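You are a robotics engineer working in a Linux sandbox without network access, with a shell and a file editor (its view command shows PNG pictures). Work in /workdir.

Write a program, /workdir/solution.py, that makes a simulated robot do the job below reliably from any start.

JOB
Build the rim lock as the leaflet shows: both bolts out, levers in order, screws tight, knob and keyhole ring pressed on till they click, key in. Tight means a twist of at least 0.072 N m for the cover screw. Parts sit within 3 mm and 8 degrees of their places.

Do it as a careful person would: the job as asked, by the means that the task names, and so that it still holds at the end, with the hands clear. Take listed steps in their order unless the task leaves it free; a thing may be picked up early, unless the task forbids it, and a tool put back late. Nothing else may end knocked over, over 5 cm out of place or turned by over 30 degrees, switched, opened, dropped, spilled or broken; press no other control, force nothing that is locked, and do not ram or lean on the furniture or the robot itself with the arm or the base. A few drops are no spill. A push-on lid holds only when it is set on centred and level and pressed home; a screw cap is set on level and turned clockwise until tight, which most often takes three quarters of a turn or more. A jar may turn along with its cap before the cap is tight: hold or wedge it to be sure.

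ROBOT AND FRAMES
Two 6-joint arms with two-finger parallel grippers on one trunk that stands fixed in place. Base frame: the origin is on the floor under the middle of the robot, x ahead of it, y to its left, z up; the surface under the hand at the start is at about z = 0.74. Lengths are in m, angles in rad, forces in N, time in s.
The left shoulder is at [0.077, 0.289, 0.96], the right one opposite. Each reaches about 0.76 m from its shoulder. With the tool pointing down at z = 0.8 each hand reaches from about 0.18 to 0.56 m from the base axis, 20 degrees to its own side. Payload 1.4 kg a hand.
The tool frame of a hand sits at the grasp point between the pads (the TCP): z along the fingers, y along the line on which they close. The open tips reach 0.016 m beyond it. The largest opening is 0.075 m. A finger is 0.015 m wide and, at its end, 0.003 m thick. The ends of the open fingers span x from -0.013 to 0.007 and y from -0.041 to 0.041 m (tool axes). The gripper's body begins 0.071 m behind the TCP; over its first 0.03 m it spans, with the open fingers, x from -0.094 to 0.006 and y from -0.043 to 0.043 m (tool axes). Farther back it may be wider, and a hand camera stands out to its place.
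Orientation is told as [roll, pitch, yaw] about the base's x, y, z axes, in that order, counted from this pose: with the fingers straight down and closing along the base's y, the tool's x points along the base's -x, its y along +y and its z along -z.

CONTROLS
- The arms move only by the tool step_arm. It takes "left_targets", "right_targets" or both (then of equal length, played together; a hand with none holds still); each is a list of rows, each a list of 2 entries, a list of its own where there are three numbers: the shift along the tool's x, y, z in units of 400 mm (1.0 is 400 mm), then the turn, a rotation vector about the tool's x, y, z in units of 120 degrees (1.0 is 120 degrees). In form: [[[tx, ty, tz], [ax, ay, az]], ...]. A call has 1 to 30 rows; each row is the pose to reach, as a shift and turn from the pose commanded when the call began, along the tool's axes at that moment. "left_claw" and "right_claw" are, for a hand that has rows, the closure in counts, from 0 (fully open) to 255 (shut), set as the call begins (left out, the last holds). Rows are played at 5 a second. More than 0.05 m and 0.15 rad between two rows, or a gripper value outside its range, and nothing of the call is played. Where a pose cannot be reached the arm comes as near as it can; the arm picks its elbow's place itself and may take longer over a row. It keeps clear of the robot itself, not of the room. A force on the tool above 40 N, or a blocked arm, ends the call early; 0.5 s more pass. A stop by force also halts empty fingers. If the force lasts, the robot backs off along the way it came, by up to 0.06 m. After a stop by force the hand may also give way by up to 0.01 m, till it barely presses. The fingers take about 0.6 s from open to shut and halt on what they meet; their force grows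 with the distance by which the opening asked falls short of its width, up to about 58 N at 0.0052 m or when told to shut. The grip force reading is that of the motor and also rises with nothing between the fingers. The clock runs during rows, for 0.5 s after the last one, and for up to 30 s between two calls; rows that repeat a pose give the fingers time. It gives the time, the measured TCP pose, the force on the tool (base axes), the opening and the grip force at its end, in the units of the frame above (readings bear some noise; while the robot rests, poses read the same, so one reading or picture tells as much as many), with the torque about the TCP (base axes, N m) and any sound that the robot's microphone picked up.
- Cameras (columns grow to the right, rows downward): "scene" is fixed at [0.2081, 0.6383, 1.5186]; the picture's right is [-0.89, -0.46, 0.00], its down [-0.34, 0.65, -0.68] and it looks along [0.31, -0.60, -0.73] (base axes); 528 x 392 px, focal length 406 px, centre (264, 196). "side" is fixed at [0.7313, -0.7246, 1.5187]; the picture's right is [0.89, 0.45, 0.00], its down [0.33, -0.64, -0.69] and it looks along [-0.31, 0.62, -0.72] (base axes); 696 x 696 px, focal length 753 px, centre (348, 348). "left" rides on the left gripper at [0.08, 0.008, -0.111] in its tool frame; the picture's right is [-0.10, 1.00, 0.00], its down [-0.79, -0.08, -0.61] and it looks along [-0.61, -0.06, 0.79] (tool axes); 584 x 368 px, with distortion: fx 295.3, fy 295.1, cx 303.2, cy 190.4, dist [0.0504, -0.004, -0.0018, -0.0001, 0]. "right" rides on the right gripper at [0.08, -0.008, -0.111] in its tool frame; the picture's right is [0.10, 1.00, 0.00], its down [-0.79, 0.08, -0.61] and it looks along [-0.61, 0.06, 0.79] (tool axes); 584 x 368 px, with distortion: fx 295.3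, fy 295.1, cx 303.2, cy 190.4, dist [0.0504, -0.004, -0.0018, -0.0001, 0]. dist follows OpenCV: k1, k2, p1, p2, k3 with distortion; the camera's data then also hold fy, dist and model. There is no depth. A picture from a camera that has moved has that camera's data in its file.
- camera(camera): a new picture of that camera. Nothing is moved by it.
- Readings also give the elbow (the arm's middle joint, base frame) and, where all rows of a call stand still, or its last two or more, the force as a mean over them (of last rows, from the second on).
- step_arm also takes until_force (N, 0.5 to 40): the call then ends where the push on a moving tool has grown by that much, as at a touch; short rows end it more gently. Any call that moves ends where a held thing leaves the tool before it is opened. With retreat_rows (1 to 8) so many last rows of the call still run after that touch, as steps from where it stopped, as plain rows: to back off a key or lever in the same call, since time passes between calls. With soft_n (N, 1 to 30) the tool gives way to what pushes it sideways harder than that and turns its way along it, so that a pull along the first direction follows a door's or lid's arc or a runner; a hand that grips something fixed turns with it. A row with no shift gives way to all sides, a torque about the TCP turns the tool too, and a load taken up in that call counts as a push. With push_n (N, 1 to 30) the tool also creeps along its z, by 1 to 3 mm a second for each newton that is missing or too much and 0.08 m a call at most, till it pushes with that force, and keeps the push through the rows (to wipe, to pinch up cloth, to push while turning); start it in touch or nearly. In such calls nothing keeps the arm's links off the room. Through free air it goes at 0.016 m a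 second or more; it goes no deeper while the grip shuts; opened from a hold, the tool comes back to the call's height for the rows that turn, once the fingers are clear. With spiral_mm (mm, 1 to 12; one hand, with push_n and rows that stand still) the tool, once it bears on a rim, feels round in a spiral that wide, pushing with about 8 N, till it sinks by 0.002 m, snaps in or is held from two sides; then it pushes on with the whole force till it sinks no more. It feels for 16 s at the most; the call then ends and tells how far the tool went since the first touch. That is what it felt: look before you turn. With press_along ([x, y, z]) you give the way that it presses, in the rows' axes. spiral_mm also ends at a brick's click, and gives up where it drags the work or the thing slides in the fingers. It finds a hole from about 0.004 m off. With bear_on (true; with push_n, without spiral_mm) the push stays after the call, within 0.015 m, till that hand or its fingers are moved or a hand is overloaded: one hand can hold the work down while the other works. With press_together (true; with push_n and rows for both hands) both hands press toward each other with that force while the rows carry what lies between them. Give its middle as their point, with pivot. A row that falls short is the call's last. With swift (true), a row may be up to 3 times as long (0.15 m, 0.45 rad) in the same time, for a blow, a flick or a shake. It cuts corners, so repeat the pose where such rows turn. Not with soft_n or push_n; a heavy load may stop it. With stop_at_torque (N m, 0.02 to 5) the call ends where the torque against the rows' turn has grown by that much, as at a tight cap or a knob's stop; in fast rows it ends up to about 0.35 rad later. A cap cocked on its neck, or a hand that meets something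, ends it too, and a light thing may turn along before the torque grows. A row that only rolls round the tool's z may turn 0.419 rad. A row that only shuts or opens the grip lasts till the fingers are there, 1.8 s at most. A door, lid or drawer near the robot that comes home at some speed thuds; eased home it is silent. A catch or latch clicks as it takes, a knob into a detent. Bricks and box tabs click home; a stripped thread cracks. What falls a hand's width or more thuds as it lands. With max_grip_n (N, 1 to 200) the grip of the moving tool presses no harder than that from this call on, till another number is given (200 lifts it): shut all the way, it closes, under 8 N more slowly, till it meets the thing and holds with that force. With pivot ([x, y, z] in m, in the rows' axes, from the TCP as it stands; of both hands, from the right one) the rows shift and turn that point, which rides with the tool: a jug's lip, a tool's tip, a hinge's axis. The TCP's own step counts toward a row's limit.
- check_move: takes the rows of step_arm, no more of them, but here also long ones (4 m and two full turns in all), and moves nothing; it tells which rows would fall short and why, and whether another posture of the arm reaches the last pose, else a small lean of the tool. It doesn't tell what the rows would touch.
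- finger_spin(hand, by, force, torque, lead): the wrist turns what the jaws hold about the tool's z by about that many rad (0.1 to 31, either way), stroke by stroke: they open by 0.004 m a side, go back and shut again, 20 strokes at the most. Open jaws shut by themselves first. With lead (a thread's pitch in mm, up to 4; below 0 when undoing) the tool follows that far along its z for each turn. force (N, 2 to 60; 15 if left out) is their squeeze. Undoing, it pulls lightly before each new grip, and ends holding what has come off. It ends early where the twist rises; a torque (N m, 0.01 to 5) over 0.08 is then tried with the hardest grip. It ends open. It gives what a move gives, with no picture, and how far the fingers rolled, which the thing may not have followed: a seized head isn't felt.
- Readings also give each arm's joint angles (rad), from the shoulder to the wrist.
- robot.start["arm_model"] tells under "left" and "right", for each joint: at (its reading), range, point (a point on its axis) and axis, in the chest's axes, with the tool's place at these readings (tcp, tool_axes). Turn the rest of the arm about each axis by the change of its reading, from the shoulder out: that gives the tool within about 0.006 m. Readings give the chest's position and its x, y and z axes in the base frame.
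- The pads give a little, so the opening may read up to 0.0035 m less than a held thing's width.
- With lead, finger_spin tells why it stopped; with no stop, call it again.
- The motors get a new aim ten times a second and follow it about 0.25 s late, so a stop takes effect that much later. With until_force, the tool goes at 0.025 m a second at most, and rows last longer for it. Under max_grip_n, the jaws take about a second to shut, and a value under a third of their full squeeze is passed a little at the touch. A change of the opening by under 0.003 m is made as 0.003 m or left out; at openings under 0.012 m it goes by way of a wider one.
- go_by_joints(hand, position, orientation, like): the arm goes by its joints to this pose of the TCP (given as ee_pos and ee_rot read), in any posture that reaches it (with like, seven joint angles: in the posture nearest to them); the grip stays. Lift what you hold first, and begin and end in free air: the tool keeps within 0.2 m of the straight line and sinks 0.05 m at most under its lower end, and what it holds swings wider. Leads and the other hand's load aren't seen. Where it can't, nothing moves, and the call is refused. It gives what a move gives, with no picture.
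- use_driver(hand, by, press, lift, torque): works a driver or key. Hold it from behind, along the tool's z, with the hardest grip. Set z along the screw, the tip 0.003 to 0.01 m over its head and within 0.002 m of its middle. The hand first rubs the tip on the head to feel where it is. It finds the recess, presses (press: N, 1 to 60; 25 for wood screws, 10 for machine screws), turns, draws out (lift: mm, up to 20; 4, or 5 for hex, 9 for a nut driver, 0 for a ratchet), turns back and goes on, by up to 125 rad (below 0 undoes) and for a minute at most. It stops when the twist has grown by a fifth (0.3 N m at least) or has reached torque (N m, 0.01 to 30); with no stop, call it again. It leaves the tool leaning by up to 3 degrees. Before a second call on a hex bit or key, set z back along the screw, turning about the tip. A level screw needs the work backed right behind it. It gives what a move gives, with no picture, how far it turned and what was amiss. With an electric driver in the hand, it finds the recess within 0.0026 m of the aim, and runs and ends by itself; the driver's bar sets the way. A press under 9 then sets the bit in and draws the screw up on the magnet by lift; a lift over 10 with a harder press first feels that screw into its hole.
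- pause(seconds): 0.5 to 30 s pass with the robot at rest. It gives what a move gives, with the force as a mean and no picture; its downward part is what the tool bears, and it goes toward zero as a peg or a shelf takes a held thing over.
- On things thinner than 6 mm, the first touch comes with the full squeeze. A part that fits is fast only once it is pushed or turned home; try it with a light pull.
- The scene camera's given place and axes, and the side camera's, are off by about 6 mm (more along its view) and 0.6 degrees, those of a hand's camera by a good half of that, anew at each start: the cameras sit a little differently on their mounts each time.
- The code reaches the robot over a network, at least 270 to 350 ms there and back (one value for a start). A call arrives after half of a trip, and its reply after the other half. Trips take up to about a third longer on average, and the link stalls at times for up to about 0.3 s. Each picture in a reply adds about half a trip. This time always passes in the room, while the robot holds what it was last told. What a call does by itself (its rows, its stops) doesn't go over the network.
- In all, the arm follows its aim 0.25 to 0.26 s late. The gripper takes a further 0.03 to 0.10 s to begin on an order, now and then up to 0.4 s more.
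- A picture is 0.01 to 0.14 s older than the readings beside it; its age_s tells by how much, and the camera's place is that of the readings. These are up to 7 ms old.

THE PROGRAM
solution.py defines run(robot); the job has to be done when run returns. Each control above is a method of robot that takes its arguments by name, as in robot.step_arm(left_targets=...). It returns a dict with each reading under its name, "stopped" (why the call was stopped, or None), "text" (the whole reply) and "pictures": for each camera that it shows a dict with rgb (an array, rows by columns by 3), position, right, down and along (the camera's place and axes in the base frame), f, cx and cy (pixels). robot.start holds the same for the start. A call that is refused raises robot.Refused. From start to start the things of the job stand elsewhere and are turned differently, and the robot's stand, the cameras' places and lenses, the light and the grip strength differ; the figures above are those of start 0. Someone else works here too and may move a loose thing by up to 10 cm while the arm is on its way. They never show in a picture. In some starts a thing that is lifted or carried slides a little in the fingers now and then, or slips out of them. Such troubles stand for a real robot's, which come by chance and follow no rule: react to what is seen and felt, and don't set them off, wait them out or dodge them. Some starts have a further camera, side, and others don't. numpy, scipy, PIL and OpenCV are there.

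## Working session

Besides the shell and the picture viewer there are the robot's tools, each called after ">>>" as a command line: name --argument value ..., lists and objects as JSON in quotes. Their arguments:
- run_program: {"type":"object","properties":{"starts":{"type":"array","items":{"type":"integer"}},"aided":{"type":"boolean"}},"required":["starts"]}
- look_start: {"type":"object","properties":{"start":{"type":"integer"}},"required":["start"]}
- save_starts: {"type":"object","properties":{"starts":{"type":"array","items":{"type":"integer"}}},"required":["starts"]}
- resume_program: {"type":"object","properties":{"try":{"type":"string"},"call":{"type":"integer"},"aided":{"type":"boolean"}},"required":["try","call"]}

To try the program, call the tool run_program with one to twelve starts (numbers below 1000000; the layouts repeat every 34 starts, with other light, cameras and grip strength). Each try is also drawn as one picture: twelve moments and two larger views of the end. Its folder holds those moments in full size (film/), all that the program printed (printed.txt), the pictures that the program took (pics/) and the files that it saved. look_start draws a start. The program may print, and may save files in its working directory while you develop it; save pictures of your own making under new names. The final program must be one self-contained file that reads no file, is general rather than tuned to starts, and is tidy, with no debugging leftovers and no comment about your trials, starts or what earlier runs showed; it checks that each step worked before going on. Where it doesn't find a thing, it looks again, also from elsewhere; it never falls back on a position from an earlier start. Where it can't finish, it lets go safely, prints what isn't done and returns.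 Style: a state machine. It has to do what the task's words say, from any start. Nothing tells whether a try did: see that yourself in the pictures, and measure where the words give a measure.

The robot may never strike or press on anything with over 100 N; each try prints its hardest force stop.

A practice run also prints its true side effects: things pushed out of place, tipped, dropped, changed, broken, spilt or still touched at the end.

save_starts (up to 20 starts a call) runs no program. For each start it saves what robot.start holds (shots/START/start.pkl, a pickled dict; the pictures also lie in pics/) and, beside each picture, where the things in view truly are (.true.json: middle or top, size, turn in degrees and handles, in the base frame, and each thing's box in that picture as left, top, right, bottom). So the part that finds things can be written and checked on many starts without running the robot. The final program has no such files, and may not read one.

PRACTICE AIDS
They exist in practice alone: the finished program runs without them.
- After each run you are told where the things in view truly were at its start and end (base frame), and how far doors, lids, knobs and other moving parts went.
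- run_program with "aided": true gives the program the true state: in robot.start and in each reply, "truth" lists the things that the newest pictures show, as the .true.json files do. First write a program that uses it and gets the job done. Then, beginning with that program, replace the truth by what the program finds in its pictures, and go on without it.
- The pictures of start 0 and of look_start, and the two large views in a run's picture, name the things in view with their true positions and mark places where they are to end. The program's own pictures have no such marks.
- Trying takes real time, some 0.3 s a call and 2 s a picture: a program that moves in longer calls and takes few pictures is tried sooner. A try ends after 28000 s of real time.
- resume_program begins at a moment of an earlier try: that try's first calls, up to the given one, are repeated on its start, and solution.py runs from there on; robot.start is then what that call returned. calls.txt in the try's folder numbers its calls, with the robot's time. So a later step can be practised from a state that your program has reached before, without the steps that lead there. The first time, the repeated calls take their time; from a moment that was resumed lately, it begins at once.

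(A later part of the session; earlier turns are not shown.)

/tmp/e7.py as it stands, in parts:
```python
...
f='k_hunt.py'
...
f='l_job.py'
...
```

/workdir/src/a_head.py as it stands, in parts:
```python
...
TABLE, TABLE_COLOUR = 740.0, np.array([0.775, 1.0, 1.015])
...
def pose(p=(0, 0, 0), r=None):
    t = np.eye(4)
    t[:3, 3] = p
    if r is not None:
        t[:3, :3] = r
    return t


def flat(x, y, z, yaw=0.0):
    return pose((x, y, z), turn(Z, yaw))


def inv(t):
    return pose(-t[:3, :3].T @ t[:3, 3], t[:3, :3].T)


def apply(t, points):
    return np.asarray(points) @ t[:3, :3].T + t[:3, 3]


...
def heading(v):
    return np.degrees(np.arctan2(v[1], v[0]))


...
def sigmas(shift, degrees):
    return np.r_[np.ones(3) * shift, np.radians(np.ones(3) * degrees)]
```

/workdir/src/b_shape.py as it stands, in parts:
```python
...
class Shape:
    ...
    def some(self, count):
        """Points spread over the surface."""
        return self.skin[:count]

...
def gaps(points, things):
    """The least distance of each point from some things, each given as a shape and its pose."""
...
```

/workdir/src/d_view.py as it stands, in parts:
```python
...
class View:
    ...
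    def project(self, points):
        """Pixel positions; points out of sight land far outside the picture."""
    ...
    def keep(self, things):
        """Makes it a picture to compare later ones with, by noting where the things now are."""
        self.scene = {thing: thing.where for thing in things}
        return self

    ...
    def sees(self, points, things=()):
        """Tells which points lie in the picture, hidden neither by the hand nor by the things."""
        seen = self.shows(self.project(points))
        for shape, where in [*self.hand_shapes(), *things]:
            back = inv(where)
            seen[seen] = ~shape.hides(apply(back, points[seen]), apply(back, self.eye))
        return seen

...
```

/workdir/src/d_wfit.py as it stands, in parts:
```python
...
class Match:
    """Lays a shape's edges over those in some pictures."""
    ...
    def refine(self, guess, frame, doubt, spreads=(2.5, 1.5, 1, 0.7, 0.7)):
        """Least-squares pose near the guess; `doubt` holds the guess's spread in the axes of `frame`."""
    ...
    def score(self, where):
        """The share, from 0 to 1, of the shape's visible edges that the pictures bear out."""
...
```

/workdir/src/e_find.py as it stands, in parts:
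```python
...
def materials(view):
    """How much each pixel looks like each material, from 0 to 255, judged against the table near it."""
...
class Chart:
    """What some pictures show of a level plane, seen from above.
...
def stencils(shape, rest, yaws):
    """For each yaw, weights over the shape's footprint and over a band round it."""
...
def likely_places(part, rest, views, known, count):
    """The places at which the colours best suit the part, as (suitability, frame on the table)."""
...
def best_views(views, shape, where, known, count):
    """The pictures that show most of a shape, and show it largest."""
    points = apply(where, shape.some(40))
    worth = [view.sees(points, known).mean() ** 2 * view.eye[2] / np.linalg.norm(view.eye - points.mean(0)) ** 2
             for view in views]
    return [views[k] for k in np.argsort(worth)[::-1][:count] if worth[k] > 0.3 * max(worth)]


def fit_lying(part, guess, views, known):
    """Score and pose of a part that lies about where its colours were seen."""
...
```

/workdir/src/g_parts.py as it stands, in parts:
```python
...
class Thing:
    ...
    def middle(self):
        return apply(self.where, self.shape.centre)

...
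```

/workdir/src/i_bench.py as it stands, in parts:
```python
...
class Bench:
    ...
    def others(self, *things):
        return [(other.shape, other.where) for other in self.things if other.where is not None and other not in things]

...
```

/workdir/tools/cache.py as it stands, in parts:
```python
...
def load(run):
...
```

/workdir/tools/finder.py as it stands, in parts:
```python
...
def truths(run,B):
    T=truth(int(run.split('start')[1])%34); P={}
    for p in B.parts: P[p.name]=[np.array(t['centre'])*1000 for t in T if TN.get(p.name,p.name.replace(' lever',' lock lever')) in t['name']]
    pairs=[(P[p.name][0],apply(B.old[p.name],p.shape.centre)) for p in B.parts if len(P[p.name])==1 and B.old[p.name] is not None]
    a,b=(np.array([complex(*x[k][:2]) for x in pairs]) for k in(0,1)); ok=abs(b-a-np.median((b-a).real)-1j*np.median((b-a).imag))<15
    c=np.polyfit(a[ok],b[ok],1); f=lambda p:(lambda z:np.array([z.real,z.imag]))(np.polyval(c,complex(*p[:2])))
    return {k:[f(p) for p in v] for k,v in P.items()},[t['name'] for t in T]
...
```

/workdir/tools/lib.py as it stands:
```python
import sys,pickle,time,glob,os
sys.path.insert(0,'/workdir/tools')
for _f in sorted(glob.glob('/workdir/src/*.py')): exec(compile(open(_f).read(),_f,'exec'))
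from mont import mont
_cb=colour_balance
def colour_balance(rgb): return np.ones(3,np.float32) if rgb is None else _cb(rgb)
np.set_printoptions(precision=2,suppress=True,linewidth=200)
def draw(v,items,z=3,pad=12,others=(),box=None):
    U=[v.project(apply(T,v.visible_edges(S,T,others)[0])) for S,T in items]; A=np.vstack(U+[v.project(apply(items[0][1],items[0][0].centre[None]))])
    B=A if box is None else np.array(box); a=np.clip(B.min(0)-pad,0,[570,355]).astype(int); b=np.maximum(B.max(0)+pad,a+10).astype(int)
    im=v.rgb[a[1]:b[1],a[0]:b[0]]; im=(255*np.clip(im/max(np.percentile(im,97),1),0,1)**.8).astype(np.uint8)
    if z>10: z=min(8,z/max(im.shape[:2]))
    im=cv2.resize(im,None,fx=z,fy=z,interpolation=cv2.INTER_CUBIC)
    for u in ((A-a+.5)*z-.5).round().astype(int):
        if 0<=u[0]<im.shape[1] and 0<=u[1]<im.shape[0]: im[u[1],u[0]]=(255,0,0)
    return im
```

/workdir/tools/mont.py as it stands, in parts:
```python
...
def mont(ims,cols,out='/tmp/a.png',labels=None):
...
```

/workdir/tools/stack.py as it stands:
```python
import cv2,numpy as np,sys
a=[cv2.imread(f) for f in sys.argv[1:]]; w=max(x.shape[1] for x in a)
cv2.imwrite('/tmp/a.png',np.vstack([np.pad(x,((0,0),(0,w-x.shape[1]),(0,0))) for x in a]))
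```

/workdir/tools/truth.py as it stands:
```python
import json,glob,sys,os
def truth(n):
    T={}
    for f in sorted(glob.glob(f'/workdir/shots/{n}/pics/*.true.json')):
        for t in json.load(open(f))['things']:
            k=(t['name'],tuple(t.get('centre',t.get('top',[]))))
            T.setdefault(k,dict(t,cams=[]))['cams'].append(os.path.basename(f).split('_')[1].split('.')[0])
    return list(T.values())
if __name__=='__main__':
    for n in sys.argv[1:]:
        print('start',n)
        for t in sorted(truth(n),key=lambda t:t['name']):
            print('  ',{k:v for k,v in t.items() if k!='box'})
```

View /tmp/a.png

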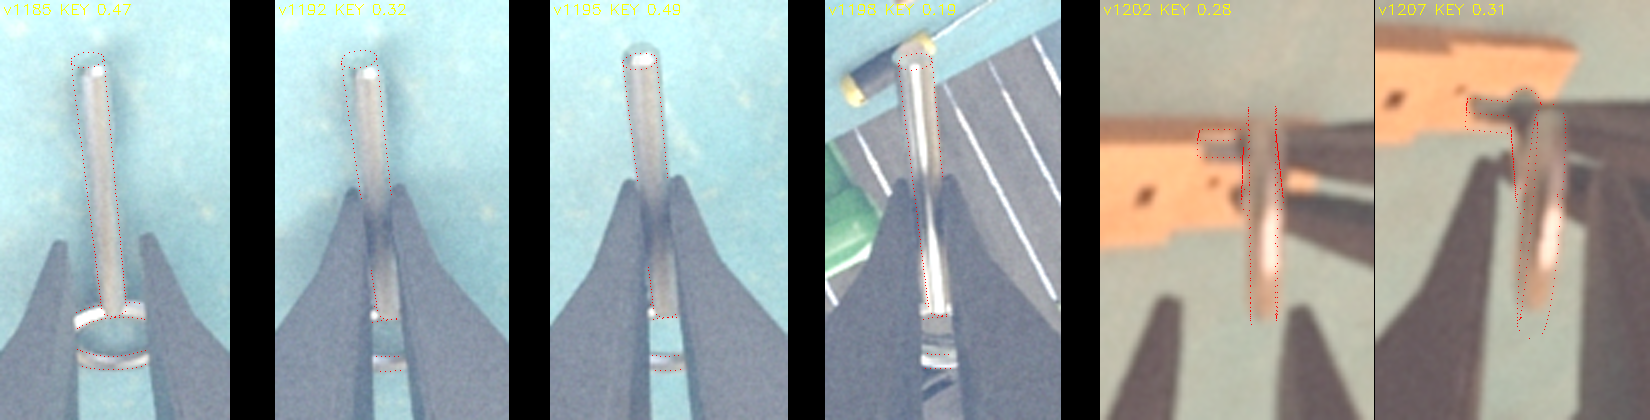

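```bash
cd /workdir; export OMP_NUM_THREADS=1; grep -h "<step_arm\|<go_by" runs/044_start*/log.txt | grep -v "heard" | cut -c1-420 | head -20; f() { echo "--- $1"; awk -v a=$2 -v b=$3 '$1>=a && $1<=b' runs/044_start$1/log.txt | grep -v "CASE\|ease\|COVER\|<step" | cut -c1-150; }; f 126 650 720 | grep -v travel;  f 127 504 560 | grep -v "travel\|opening"
```

```text
 982 2732.3    <step_arm {}> stopped in row 1 (left hand): the held thing left the tool; the commanded pose is now the measured one {}
 692 1845.8    <step_arm {}> right hand out of reach, approached as far as the arm can: row 3 (row 3: joint 6 at its end (1 is at the shoulder); short by 0.005 m and 0.052 rad) {}
 520 1393.1    <step_arm {}> right hand out of reach, approached as far as the arm can: row 20 (row 20: the arm would meet the robot's body; short by 0.005 m and 0.122 rad) {}
 590 1581.3    <step_arm {}> left hand out of reach, approached as far as the arm can: row 16 (row 16: the arm would meet the robot's body; short by 0.005 m and 0.035 rad) {}
 751 2059.9    <step_arm {}> left hand out of reach, approached as far as the arm can: row 7 (row 7: the arm would meet the robot's body; short by 0.013 m and 0.052 rad) {}
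 782 2221.5    <step_arm {}> stopped in row 1 (left hand): the held thing left the tool; the commanded pose is now the measured one {}
 772 2181.5    <step_arm {'max_grip_n': 200, 'left_claw': 255}> stopped in row 2 (left hand): the held thing left the tool; the commanded pose is now the measured one {}
1066 2864.7    <step_arm {}> left hand out of reach, approached as far as the arm can: row 3 (row 3: joint 6 at its end (1 is at the shoulder); short by 0.005 m and 0.052 rad) {}
--- 126
 650 1730.6    track v[647, 650] SCREW score 0.57 moved [-0.1 -1.1 3.4][-0.4 0.3 -0.0]
 650 1730.6    CONVINCING first screw score 0.57 agreement 0.80
 650 1730.6 == next_part first screw (real 3685 s, cpu 313 s)
 650 1730.6 == choose second screw (real 3685 s, cpu 313 s)
 650 1730.6    plan left cost 7.5 width 8.8 at [330.4 594.7 744.2] tilt 15° relay to [373.2 117.5 742.4]
 650 1730.6 == pick second screw (real 3686 s, cpu 314 s)
 652 1741.0     opening left 22.8 -> 23.4 tool went [0.3 0.2 0.2]
 655 1746.3    track v[655] SCREW score 0.25 moved [-1.2 1.1 -0.2][-0.0 0.0 -1.6]
 656 1748.8     opening left 16.8 -> 16.4 tool went [-0.5 -0.7 -1.0]
 659 1753.4    track v[659] SCREW score 0.25 moved [-0.0 1.0 -0.0][0.0 -0.0 0.4]
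 663 1767.7     landed in 4 [-0.3 0.2 0.8][-0.0 -0.1 -0.0] False
 664 1771.1     opening left 0.0 -> 0.0 tool went [-0.7 -3.4 0.1]
 665 1772.9     opening left 0.0 -> 0.0 tool went [-0.0 0.0 0.0]
 665 1772.9 SETBACK pick second screw Setback('the fingers missed the second screw')
 665 1772.9 == recover second screw (real 3717 s, cpu 314 s)
 667 1776.1     opening left 4.0 -> 3.9 tool went [0.1 0.0 0.3]
 668 1777.9 == find second screw (real 3722 s, cpu 314 s)
 669 1780.1     opening left 75.0 -> 74.9 tool went [0.8 1.3 1.7]
 675 1796.2    suspects [302.0 99.8] [342.0 65.8] [362.0 95.8] [456.0 67.8] [418.0 93.8] [804.0 405.8] last [329.2 596.9 744.0]
 675 1796.2    EXAMINE [302.0 99.8 752.0]
 681 1809.5    CONVINCING second screw score 0.14 agreement 0.08
 681 1809.5    fits 0.13 0.17 0.14 0.14 0.08 0.14 0.14 0.14 0.13 0.19 0.18 0.18 0.19 views [672, 675, 678, 681] -> True ('[307.0 98.7 753.4]', 'tumble
 681 1809.5 == choose second screw (real 3750 s, cpu 318 s)
 681 1809.5    plan right cost 9.8 width 4.9 at [307.0 98.7 753.4] tilt 14° relay to [514.9 -76.8 742.6]
 681 1809.5 == pick second screw (real 3752 s, cpu 319 s)
 683 1823.2     opening right 18.9 -> 18.7 tool went [-1.5 -0.3 -0.4]
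 687 1835.2    track v[687] SCREW score 0.17 moved [-7.9 2.9 -0.2][-2.5 1.5 8.0]
 688 1839.0     opening right 12.9 -> 12.5 tool went [0.1 0.8 0.6]
 691 1843.4    track v[691] SCREW score 0.15 moved [0.5 1.4 -0.2][-2.2 -0.8 9.2]
 692 1845.8 SETBACK pick second screw Setback('the right hand fell short of a pose')
 692 1845.8 == recover second screw (real 3779 s, cpu 319 s)
 694 1848.8     opening right 16.5 -> 16.8 tool went [0.0 0.1 -0.0]
 695 1850.6 == find second screw (real 3783 s, cpu 319 s)
 705 1881.8    suspects [262.0 70.2] [320.0 62.2] [458.0 62.2] [254.0 30.2] [400.0 -19.8] [314.0 30.2] last [299.6 103.1 753.0]
 705 1881.8    EXAMINE [262.0 70.2 752.0]
 712 1942.2    CONVINCING second screw score 0.07 agreement 0.04
 712 1942.2    fits 0.01 0.07 0.01 0.02 0.02 0.11 0.02 0.02 0.01 0.01 0.04 0.04 0.01 views [702, 705, 709, 712] -> False False
 712 1942.2    EXAMINE [320.0 62.2 752.0]
 718 1993.7    CONVINCING second screw score 0.06 agreement -0.03
 718 1993.7    fits 0.06 0.06 0.04 0.06 0.06 0.01 0.02 0.02 0.06 0.07 0.01 0.01 0.07 views [702, 705, 709, 712, 715, 718] -> False False
 718 1993.7    EXAMINE [458.0 62.2 752.0]
--- 127
 505 1356.8    track v[502, 505] FOLLOWER score 0.65 moved [0.5 0.7 0.1][0.4 -1.1 2.2]
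 505 1356.8    CONVINCING follower score 0.65 agreement 0.89
 505 1356.8 == next_part follower (real 3275 s, cpu 326 s)
 505 1356.8 == choose spring (real 3275 s, cpu 326 s)
 505 1356.8    plan right cost 2.2 width 12 at [236.1 -594.3 745.9] tilt 30° direct
 505 1356.8 == pick spring (real 3275 s, cpu 326 s)
 509 1368.2    track v[509] SPRING score 0.00 moved [-0.8 -0.2 -0.0][-0.0 0.0 0.2]
 509 1368.2 SETBACK pick spring Setback('the spring is not where it was')
 509 1368.2 == recover spring (real 3284 s, cpu 326 s)
 512 1373.7 == find spring (real 3288 s, cpu 326 s)
 516 1382.2    suspects [168.0 -342.0] [378.0 -16.0] last [236.1 -594.3 745.9]
 516 1382.2    EXAMINE [168.0 -342.0 752.0]
 520 1393.1 SETBACK find spring Setback('the right hand fell short of a pose')
 520 1393.1 == recover spring (real 3304 s, cpu 327 s)
 523 1397.9 == find spring (real 3308 s, cpu 327 s)
 528 1408.7    suspects [378.0 -16.0] last [236.1 -594.3 745.9]
 528 1408.7    EXAMINE [378.0 -16.0 752.0]
 541 1437.5    CONVINCING spring score 0.18 agreement 0.09
 541 1437.5    fits 0.12 0.06 0.18 0.11 0.14 0.19 0.12 0.12 0.12 0.24 views [528, 532, 535, 538, 541] -> True ('[394.5 13.1 777.8]', 'tumbled', 'up', 
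 541 1437.5 == choose spring (real 3344 s, cpu 332 s)
 541 1437.5    plan right cost 2.0 width 12 at [394.5 13.1 777.8] tilt 37° direct
 541 1437.5 == pick spring (real 3345 s, cpu 333 s)
 546 1455.9    track v[546] SPRING score 0.21 moved [-5.7 -5.1 -0.9][8.1 -1.8 15.8]
 550 1463.1    track v[550] SPRING score 0.22 moved [3.3 -3.2 -0.8][-2.2 1.8 -12.6]
 554 1477.7     landed in 4 [0.3 0.1 0.4][-0.0 -0.2 -0.1] False
 556 1482.8 SETBACK pick spring Setback('the fingers missed the spring')
 556 1482.8 == recover spring (real 3380 s, cpu 333 s)
 559 1487.6 == find spring (real 3384 s, cpu 333 s)
```

```bash
cd /workdir; export OMP_NUM_THREADS=1; cat tools/surveyed.py | head -30; (cd tools; python3 surveyed.py 044_start{119,120,125,126,127,130,131,132} | cut -c1-330); rm -f /tmp/a.png; python3 tools/ev.py 044_start126 655:all 659:SCREW size=520 cols=3; cp /tmp/a.png /tmp/b1.png; python3 tools/ev.py 044_start127 509:all  size=520 cols=3; cp /tmp/a.png /tmp/b2.png; python3 tools/stack.py /tmp/b1.png /tmp/b2.png
```

```text
"""surveyed.py RUN…: what the survey found, against the truth"""
import sys; sys.path.insert(0,'/workdir/tools')
from snap import *
from truth import truth
import glob,os
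TN={'deadbolt':'brass deadbolt','latch':'bevelled brass bolt','follower':'brass follower','spring':'latch spring','cover':'black lock cover','first screw':'cover screw','second screw':'cover screw','spindle':'square spindle','rose':'brass knob rose','keyhole ring':'keyhole','knob':'white china knob','key':'long bit key'}
for run in sys.argv[1:]:
    run=os.path.basename(run)
    calls=sorted(int(os.path.basename(f)[:-4]) for f in glob.glob(f'/workdir/runs/{run}/snap/*.pkl'))
    job=load_snap(run,calls[1]); B=job.bench
    T=truth(int(run.split('start')[1])%34); P={}
    for p in B.parts: P[p.name]=[np.array(t['centre'])*1000 for t in T if TN.get(p.name,p.name.replace(' lever',' lock lever')) in t['name']]
    pairs=[(P[p.name][0],p.middle) for p in B.parts if len(P[p.name])==1 and p.where is not None]
    a,b=(np.array([complex(*x[k][:2]) for x in pairs]) for k in(0,1)); ok=abs(b-a-np.median((b-a).real)-1j*np.median((b-a).imag))<15
    c=np.polyfit(a[ok],b[ok],1); f=lambda p:(lambda z:np.array([z.real,z.imag]))(np.polyval(c,complex(*p[:2])))
    print(run,calls[1],'driver',B.driver.where is not None and B.driver.middle[:2].round(),' '.join('%s:%s'%(p.name.replace(' lever','').replace(' ','_'),'None' if p.where is None else '?%s'%p.middle[:2].round() if not P[p.name] else round(min(np.linalg.norm(p.middle[:2]-f(q)) for q in P[p.name]))) for p in B.parts))
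044_start119 163 driver False deadbolt:0 red:1 yellow:0 green:1 blue:0 white:0 latch:0 follower:0 spring:1 cover:1 first_screw:1 second_screw:1 spindle:1 rose:1 keyhole_ring:?[ 298. -292.] knob:0 key:1
044_start120 188 driver [ 537. -617.] deadbolt:0 red:0 yellow:1 green:1 blue:0 white:0 latch:0 follower:0 spring:0 cover:1 first_screw:2 second_screw:2 spindle:1 rose:0 keyhole_ring:?[ 389. -432.] knob:1 key:1
044_start125 180 driver [ 665. -424.] deadbolt:1 red:1 yellow:1 green:0 blue:0 white:0 latch:0 follower:1 spring:1 cover:1 first_screw:1 second_screw:2 spindle:1 rose:1 keyhole_ring:?[611. -11.] knob:1 key:None
044_start126 184 driver [ 427. -469.] deadbolt:1 red:0 yellow:0 green:0 blue:0 white:0 latch:1 follower:1 spring:3 cover:0 first_screw:1 second_screw:455 spindle:1 rose:0 keyhole_ring:?[ 246. -442.] knob:1 key:0
044_start127 184 driver [ 550. -401.] deadbolt:0 red:0 yellow:0 green:1 blue:0 white:1 latch:0 follower:0 spring:216 cover:0 first_screw:1 second_screw:1 spindle:1 rose:1 keyhole_ring:?[ 580. -107.] knob:0 key:0
044_start130 166 driver [ 544. -518.] deadbolt:1 red:0 yellow:0 green:0 blue:0 white:0 latch:1 follower:0 spring:1 cover:0 first_screw:2 second_screw:1 spindle:0 rose:0 keyhole_ring:?[ 371. -166.] knob:1 key:2
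044_start131 169 driver [ 546. -335.] deadbolt:0 red:1 yellow:0 green:1 blue:1 white:0 latch:1 follower:0 spring:1 cover:1 first_screw:1 second_screw:2 spindle:0 rose:1 keyhole_ring:?[581.  20.] knob:0 key:1
044_start132 201 driver [ 563. -473.] deadbolt:1 red:1 yellow:0 green:1 blue:1 white:1 latch:0 follower:0 spring:1 cover:0 first_screw:2 second_screw:1 spindle:0 rose:1 keyhole_ring:?[ 478. -319.] knob:1 key:2Traceback (most recent call last):
  File "/workdir/tools/ev.py", line 49, in <module>
    show(sys.argv[1],[x for x in a if '=' not in x],**kw)
    ~~~~^^^^^^^^^^^^^^^^^^^^^^^^^^^^^^^^^^^^^^^^^^^^^^^^^
  File "/workdir/tools/ev.py", line 28, in show
    V,F=events(run); ims=[]; labels=[]
        ~~~~~~^^^^^
  File "/workdir/tools/ev.py", line 19, in events
    if e[0]=='view': V[e[1]['vid']]=Lazy(e[1],run)
                                    ~~~~^^^^^^^^^^
  File "/workdir/tools/ev.py", line 6, in __init__
    s.file=picfile(r['origin'] or run,r['vid']); s._rgb=None; View.__init__(s,r['picture'],r['camera'])
           ~~~~~~~^^^^^^^^^^^^^^^^^^^^^^^^^^^^^
  File "/workdir/tools/picfile.py", line 8, in picfile
    def picfile(run,vid): return _map(run)[vid]
                                 ~~~~^^^^^
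  File "/workdir/tools/picfile.py", line 5, in _map
    d=folder(run); calls=[int(l.split()[0]) for l in open(d+'/calls.txt') if l.split()[-1]=='camera']
                                                     ~~~~^^^^^^^^^^^^^^^^
FileNotFoundError: [Errno 2] No such file or directory: '/workdir/runs/044_start127/calls.txt'
```

View /tmp/a.png

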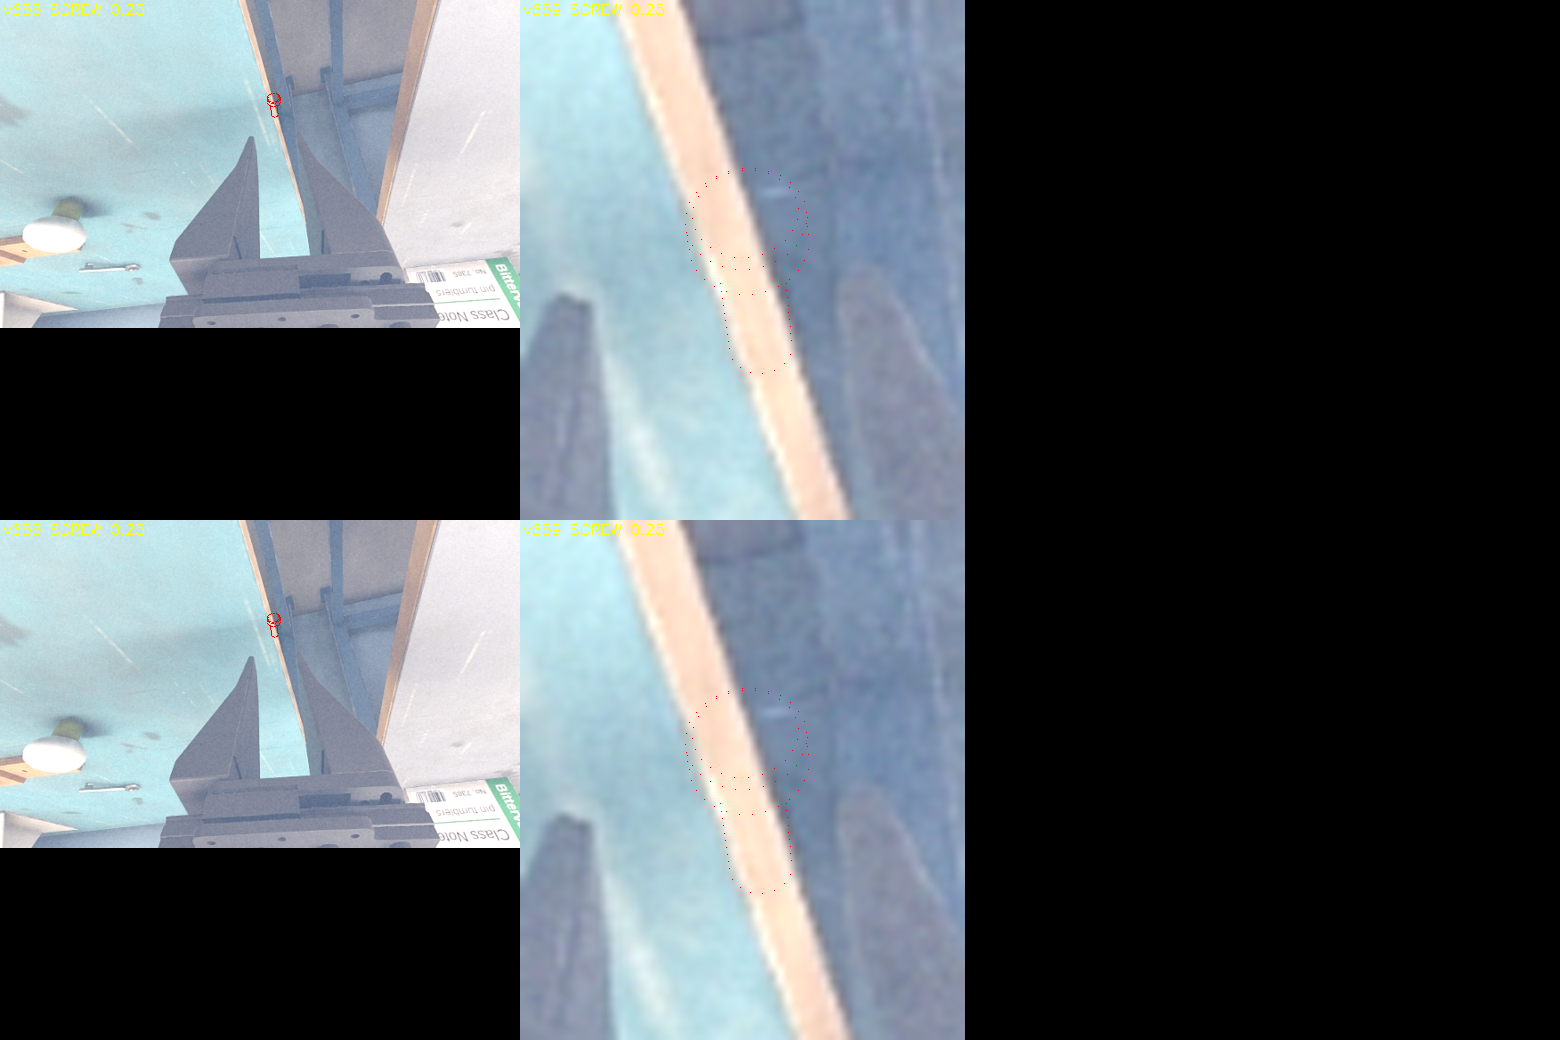

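```bash
cd /workdir/tools; export OMP_NUM_THREADS=1; cat cands.py cache.py truth.py | cut -c1-260; python3 truth.py 24 | grep -i "screw\|key\|spring\|case" | cut -c1-200; python3 truth.py 23 | grep -i "key\|case\|rest\|holder" | cut -c1-200;  python3 truth.py 25 | grep -i "spring" | cut -c1-200
```

```text
"""cands.py RUN [names]: the finder's candidates in a run's survey views (all of them), against the truth"""
import sys; sys.path.insert(0,'/workdir/tools')
from finder import *
run=sys.argv[1]; B=load(run); P,N=truths(run,B)
for name in sys.argv[2:]:
    p=B.named[name]; old=p.where; p.where=None
    if 'screw' in name: B.named['first screw'].where=B.named['second screw'].where=None
    for tag,views in (('wide',B.bench_views),('all',B.views)):
        S=B.sightings(p,views)
        print(name,tag,'chosen',old is not None and apply(old,p.shape.centre)[:2].round(),'true',np.round(P[name]),[(round(l,2),*apply(w,p.shape.centre)[:2].round()) for l,w in S])
    p.where=old
"""calibrated survey views of a run, for working on the finder offline"""
import sys; sys.path.insert(0,'/workdir/tools')
from resurvey import *
def snaps(run): return sorted(int(os.path.basename(f)[:-4]) for f in glob.glob(f'/workdir/runs/{run}/snap/*.pkl'))
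def load(run):
    for c in snaps(run):
        d=pickle.load(open(f'/workdir/runs/{run}/snap/{c}.pkl','rb'))
        if d['clutter']: break
    r=R(); r.start=d['start']=pickle.load(open(f'/workdir/runs/{run}/snap/0.pkl','rb'))['start']
    for s in('left','right'): r.start['pictures'][s]['rgb']=cv2.imread(f'/workdir/runs/{run}/pics/000_{s}.png')[:,:,::-1].copy()
    B=Job(r).bench
    nominal={a.side:a.mount.copy() for a in B.arms}; A={a.side:a for a in B.arms}
    for a,v in zip(B.arms,d['arms']): a.mount,a.errors=v['mount'],v['errors']
    last=min(r['vid'] for r in d['refs']['lock_views']); bench=[r['vid'] for r in d['refs']['bench_views']]
    calls={f:c for c,f in __import__('picfile')._map(run).items()}
    for p in pictures(run):
        p['call']=calls[p['file']]
        if p['call']>=last: break
        a=A[p['side']]; p['rgb']=cv2.imread(p['file'])[:,:,::-1].copy()
        rd=camera_pose(p)@inv(nominal[a.side]); q=a.linkage.joints(rd)[0]; a.play_taken=np.clip(a.play_taken+a.swing-q,-a.PLAY,a.PLAY); a.swing=q
        v=View(p); v.arm,v.reading,v.shapes,v.vid=a,nudged(rd,np.r_[0,0,0,Z*a.play_taken],a.linkage.base),hand_shapes(75),p['call']; a.place(v); B.views.append(v)
    B.bench_views=[v for v in B.views if v.vid in bench]; B.old={k:t['where'] for k,t in d['things'].items()}
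    for t in B.things: t.where=B.old.get(t.name)
    return B
RUNS=['035_start18','035_start21','035_start23','035_start28','035_start30','036_start102','036_start104','036_start105','036_start109','036_start110','036_start113']
if __name__=='__main__':
    for run in RUNS: B=load(run); print(run,len(B.views),len(B.bench_views),[k for k,w in B.old.items() if w is None])
import json,glob,sys,os
def truth(n):
    T={}
    for f in sorted(glob.glob(f'/workdir/shots/{n}/pics/*.true.json')):
        for t in json.load(open(f))['things']:
            k=(t['name'],tuple(t.get('centre',t.get('top',[]))))
            T.setdefault(k,dict(t,cams=[]))['cams'].append(os.path.basename(f).split('_')[1].split('.')[0])
    return list(T.values())
if __name__=='__main__':
    for n in sys.argv[1:]:
        print('start',n)
        for t in sorted(truth(n),key=lambda t:t['name']):
            print('  ',{k:v for k,v in t.items() if k!='box'})
   {'name': 'cover screw', 'centre': [0.681, 0.101, 0.744], 'size': [0.009, 0.009, 0.018], 'yaw': 129.0, 'tilt': 79, 'foot_top_z': [0.737, 0.75], 'cams': ['left', 'right', 'scene', 'side']}
   {'name': 'cover screw', 'centre': [0.27, 0.152, 0.744], 'size': [0.009, 0.009, 0.018], 'yaw': -87.0, 'tilt': 79, 'foot_top_z': [0.737, 0.75], 'cams': ['left', 'right', 'scene', 'side']}
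   {'name': 'latch spring', 'centre': [0.255, -0.095, 0.746], 'size': [0.027, 0.012, 0.012], 'yaw': 52.0, 'tilt': 0, 'foot_top_z': [0.74, 0.752], 'cams': ['left', 'right', 'scene', 'side']}
   {'name': 'long bit key', 'centre': [0.562, 0.276, 0.743], 'size': [0.032, 0.014, 0.085], 'yaw': 146.0, 'tilt': 97, 'foot_top_z': [0.731, 0.755], 'cams': ['left', 'right', 'scene', 'side']}
   {'name': 'long bit key', 'centre': [0.415, -0.039, 0.747], 'size': [0.032, 0.014, 0.085], 'yaw': 73.0, 'tilt': 90, 'foot_top_z': [0.739, 0.754], 'cams': ['left', 'right', 'scene', 'side']}
   {'name': 'latch spring', 'centre': [0.386, -0.433, 0.746], 'size': [0.027, 0.012, 0.012], 'yaw': -6.0, 'tilt': 0, 'foot_top_z': [0.74, 0.752], 'cams': ['left', 'right', 'scene', 'side']}
```

```bash
cd /workdir/tools; export OMP_NUM_THREADS=1; cat finder.py | cut -c1-260; python3 cands.py 044_start126 "second screw" ; python3 cands.py 044_start125 key; python3 - <<'EOF'
from finder import *
ims=[];lab=[]
for run,name,k in(('044_start126','second screw',0),('044_start125','key',0)):
    B=load(run); P,N=truths(run,B); p=B.named[name]
    for q in P[name]:
        if min(np.linalg.norm(q-t.middle[:2]) for t in B.parts if t.where is not None)<5: continue
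        c=np.r_[q,TABLE+4]; vs=[v for v in B.views if v.sees(c[None]).all()]; vs.sort(key=lambda v:np.linalg.norm(v.eye-c))
        for v in vs[:4]:
            u=v.project(c).astype(int); r=30 if 'screw' in name else 60; m=materials(v)
            for im in (v.rgb,np.dstack([m['steel']]*3)):
                im=np.pad(im,((r,r),(r,r),(0,0)))[u[1]:u[1]+2*r,u[0]:u[0]+2*r]; ims.append(cv2.resize(im,(195,195),interpolation=cv2.INTER_CUBIC)); lab.append('v%d d%.0f'%(v.vid,np.linalg.norm(v.eye-c)))
        while len(ims)%8: ims.append(ims[-1]*0); lab.append('')
mont(ims,8,labels=lab)
EOF
```

```text
"""finder.py RUN…: candidates for the small parts, against the truth"""
import sys; sys.path.insert(0,'/workdir/tools')
from cache import *
TN={'deadbolt':'brass deadbolt','latch':'bevelled brass bolt','follower':'brass follower','spring':'latch spring','cover':'black lock cover','first screw':'cover screw','second screw':'cover screw','spindle':'square spindle','rose':'brass knob rose','keyhole r
def truths(run,B):
    T=truth(int(run.split('start')[1])%34); P={}
    for p in B.parts: P[p.name]=[np.array(t['centre'])*1000 for t in T if TN.get(p.name,p.name.replace(' lever',' lock lever')) in t['name']]
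    pairs=[(P[p.name][0],apply(B.old[p.name],p.shape.centre)) for p in B.parts if len(P[p.name])==1 and B.old[p.name] is not None]
    a,b=(np.array([complex(*x[k][:2]) for x in pairs]) for k in(0,1)); ok=abs(b-a-np.median((b-a).real)-1j*np.median((b-a).imag))<15
    c=np.polyfit(a[ok],b[ok],1); f=lambda p:(lambda z:np.array([z.real,z.imag]))(np.polyval(c,complex(*p[:2])))
    return {k:[f(p) for p in v] for k,v in P.items()},[t['name'] for t in T]
if __name__=='__main__':
    for run in RUNS:
        B=load(run); P,N=truths(run,B)
        print(run,{k:('?' if not P[k] else None if B.old[k] is None else round(min(np.linalg.norm(B.named[k].middle[:2]-p) for p in P[k]))) for k in P if 'lever' not in k}, set(N)-set(TN.values())-{n for n in N if 'lever' in n})
second screw wide chosen [330. 595.] true [[681.  79.]
 [272. 144.]] [(np.float64(0.22), np.float64(683.0), np.float64(78.0)), (np.float64(0.15), np.float64(273.0), np.float64(143.0)), (np.float64(0.07), np.float64(649.0), np.float64(390.0)), (np.float64(0.04), np.float64(444.0), np.float64(418.0)), (np.float64(0.03), np.float64(269.0), np.float64(409.0)), (np.float64(0.02), np.float64(191.0), np.float64(-104.0))]
second screw all chosen [330. 595.] true [[681.  79.]
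 [272. 144.]] [(np.float64(0.29), np.float64(681.0), np.float64(80.0)), (np.float64(0.09), np.float64(272.0), np.float64(145.0)), (np.float64(0.07), np.float64(332.0), np.float64(595.0)), (np.float64(0.06), np.float64(650.0), np.float64(390.0)), (np.float64(0.06), np.float64(344.0), np.float64(592.0)), (np.float64(0.03), np.float64(444.0), np.float64(418.0))]
key wide chosen False true [[408. -37.]] [(np.float64(0.1), np.float64(389.0), np.float64(-31.0)), (np.float64(0.02), np.float64(368.0), np.float64(-64.0))]
key all chosen False true [[408. -37.]] [(np.float64(0.09), np.float64(388.0), np.float64(-31.0)), (np.float64(0.05), np.float64(271.0), np.float64(-110.0)), (np.float64(0.03), np.float64(274.0), np.float64(-37.0)), (np.float64(0.03), np.float64(178.0), np.float64(-627.0))]
```

View /tmp/a.png

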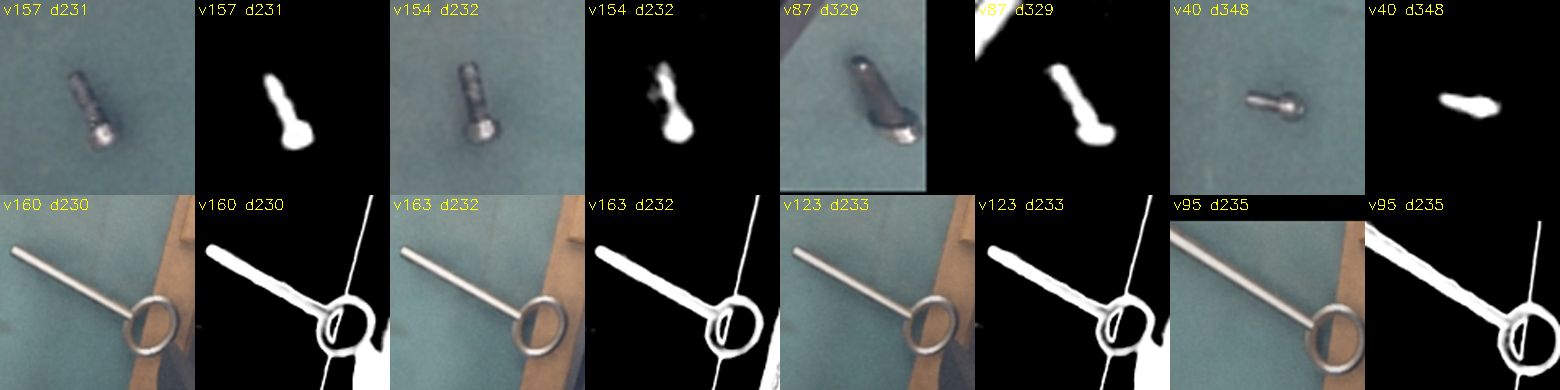

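```bash
cd /workdir/tools; export OMP_NUM_THREADS=1; ls ../runs | tr '\n' ' ' | tail -c 900; cat > steel.py <<'EOF'
"""features of the steel parts' candidates"""
from finder import *
out=[]
for run in sys.argv[2:]:
    try: B=load(run)
    except Exception as e: print(run,'ERR',repr(e)); continue
    P,N=truths(run,B)
    for name in ('key','spring','first screw'):
        p=B.named[name]; keep={t:t.where for t in B.things}
        for n in ('key','spring','first screw','second screw')[('key','spring','first screw').index(name):]: B.named[n].where=None
        known=B.others(p); rest=p.rests[0]; middle=pose(apply(rest,p.shape.centre)*(1,1,0))
        for tag,views in (('wide',B.bench_views),('all',B.views)):
            chart=Chart(views,TABLE+apply(rest,p.shape.centre)[2],known,'steel','table')
            for suit,place in likely_places(p,rest,views,known,7):
                chosen=best_views(views,p.shape,place@rest,known,3)
                if not chosen: continue
                s,found=max((fit_lying(p,place@middle@flat(0,0,0,flip)@inv(middle)@rest,chosen,known) for flip in (0,180)),key=lambda f:f[0])
                c=apply(found,p.shape.centre); i,j=np.rint((place[:2,3]-chart.low)/2).astype(int)
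                inner,outer=next(stencils(p.shape,rest,[heading(place[:3,0])])); h=len(inner)//2
                L=np.pad(chart.looks,((0,0),(h,h),(h,h)))[:,i:i+2*h+1,j:j+2*h+1]
                each=[]
                for cue in ('tint','shade'):
                    r=[]
                    for v in chosen:
                        m=Match([v],p.shape,known,cue); w=m.refine(found,pose(c),sigmas((1.5,1.5,0.5),(0.3,0.3,3))); r.append(m.score(w))
                    each.append(r)
                out.append(dict(run=run,name=name,tag=tag,at=c[:2].round(),err=min(np.linalg.norm(c[:2]-q) for q in P[name]) if P[name] else -1,suit=suit,inside=(L[0]*inner).sum(),around=(L[1]*outer).sum(),joint=s,tint=each[0],shade=each[1],dist=[np.linalg.norm(v.eye-c) for v in chosen],overlap=(gaps(apply(found,p.shape.some(100)),known)<0.5).mean()))
        for t,w in keep.items(): t.where=w
    pickle.dump(out,open(sys.argv[1],'wb')); print(run,flush=True)
EOF
(python3 steel.py /tmp/steel1.pkl 044_start{119,120,125,126,130,131,132} 035_start{18,21} > /tmp/s1.txt 2>&1 &) ; (python3 steel.py /tmp/steel2.pkl 035_start{23,28,30} 036_start{102,104,105,109,110,113} $(ls ../runs | grep "^04[0-3]") > /tmp/s2.txt 2>&1 &); sleep 60; cat /tmp/s1.txt /tmp/s2.txt; cat plans.py layouts.py | cut -c1-240
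```

```text
art15 012_start22 013_start0 013_start2 013_start3 013_start4 014_start2 015_start4 016_start0 016_start16 016_start19 016_start7 017_start19 018_start19 019_start19 020_start19 021_start19 022_start19 023_start19 024_start19 025_start19 026_start19 027_start19 028_start19 029_start19 030_start19 031_start19 032_start19 033_start19 034_start21 035_start18 035_start21 035_start23 035_start28 035_start30 036_start102 036_start103 036_start104 036_start105 036_start106 036_start107 036_start108 036_start109 036_start110 036_start111 036_start112 036_start113 037_start102 037_start113 038_start102 038_start105 038_start113 039_start105 040_start114 040_start115 040_start116 040_start117 040_start118 040_start119 040_start120 040_start121 040_start122 040_start123 044_start119 044_start120 044_start123 044_start125 044_start126 044_start127 044_start128 044_start130 044_start131 044_start132 044_start119
044_start120
044_start125
035_start23
035_start28
035_start30
036_start102
import sys; sys.path.insert(0,'/workdir/tools')
from snap import *
for n in map(int,sys.argv[1:]):
    B=layout(n); out=[]; t0=time.time()
    for p in B.parts:
        if p.where is not None:
            try:
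                pl=Planner(B,p).best()
                if not np.isfinite(pl.cost): raise Setback()
                kind='D%s'%pl.drag[:2].round() if pl.drag is not None else 'H' if pl.taker else 'R' if pl.stop is not None else ''
                out.append('%s:%s%s%.0f'%(p.name[:3],pl.arm.side[0],kind,pl.cost))
            except Setback as e: out.append(p.name[:3]+':XXX'); why(B,p)
        p.where=B.case.where@p.home
    print(n,' '.join(out),'%.0fs'%(time.time()-t0),flush=True)
from offline import *
CASES=pickle.load(open('/workdir/dev/cases.pkl','rb')); CASES[23]=(520,-95,90); CASES[29]=(450,-140,90)
LEAF=pickle.load(open('/workdir/dev/leaflets.pkl','rb'))
def fake_clutter(n):
    c=Clutter.__new__(Clutter); b=LEAF[n].copy(); b[:,:150]&=False; b[:,-150:]&=False; b=ndimage.binary_dilation(b,iterations=3); c.low=np.array([150.,-600.])
    b[:25]=True; vars(c).update(__import__('oldclutter').upgrade(dict(low=c.low,to_any=1-b*1)))
    return c
def layout(n):
    r=R(); r.start=pickle.load(open(f'/workdir/shots/{n}/start.pkl','rb')); B=Bench([Arm(r,s) for s in('right','left')]); B.clutter=fake_clutter(n)
    rng=np.random.default_rng(n); T=truth(n); used=[]
    lev=[t for t in T if 'lever' in t['name']]; yaw=lev[0]['yaw']+180
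    B.case.where=flat(*CASES[n][:2],TABLE,CASES[n][2])
    for p in B.parts:
        ts=[t for t in T if t['name']==NAMES.get(p.name,p.name.replace(' lever',' lock lever')) and t not in used]
        if not ts: continue
        t=ts[0]; used.append(t); y=t['yaw']+{'follower':90}.get(p.name,180)
        if p.name in('key','first screw','second screw'): y=rng.uniform(0,360)
        W=flat(0,0,TABLE,y)@p.rests[0]; d=np.array(t['centre'])*1000-apply(W,p.shape.centre)
        p.where=shifted(W,d*(1,1,p.name in('cover','spindle')))
    B.rack.where=shifted(B.named['blue lever'].where,-14*Z); B.stand.where=shifted(B.named['spindle'].where,-4*Z)
    return B
def att(T): 
    z=T[:3,2]; return '%2.0f°'%np.degrees(np.arccos(-z[2]))
```

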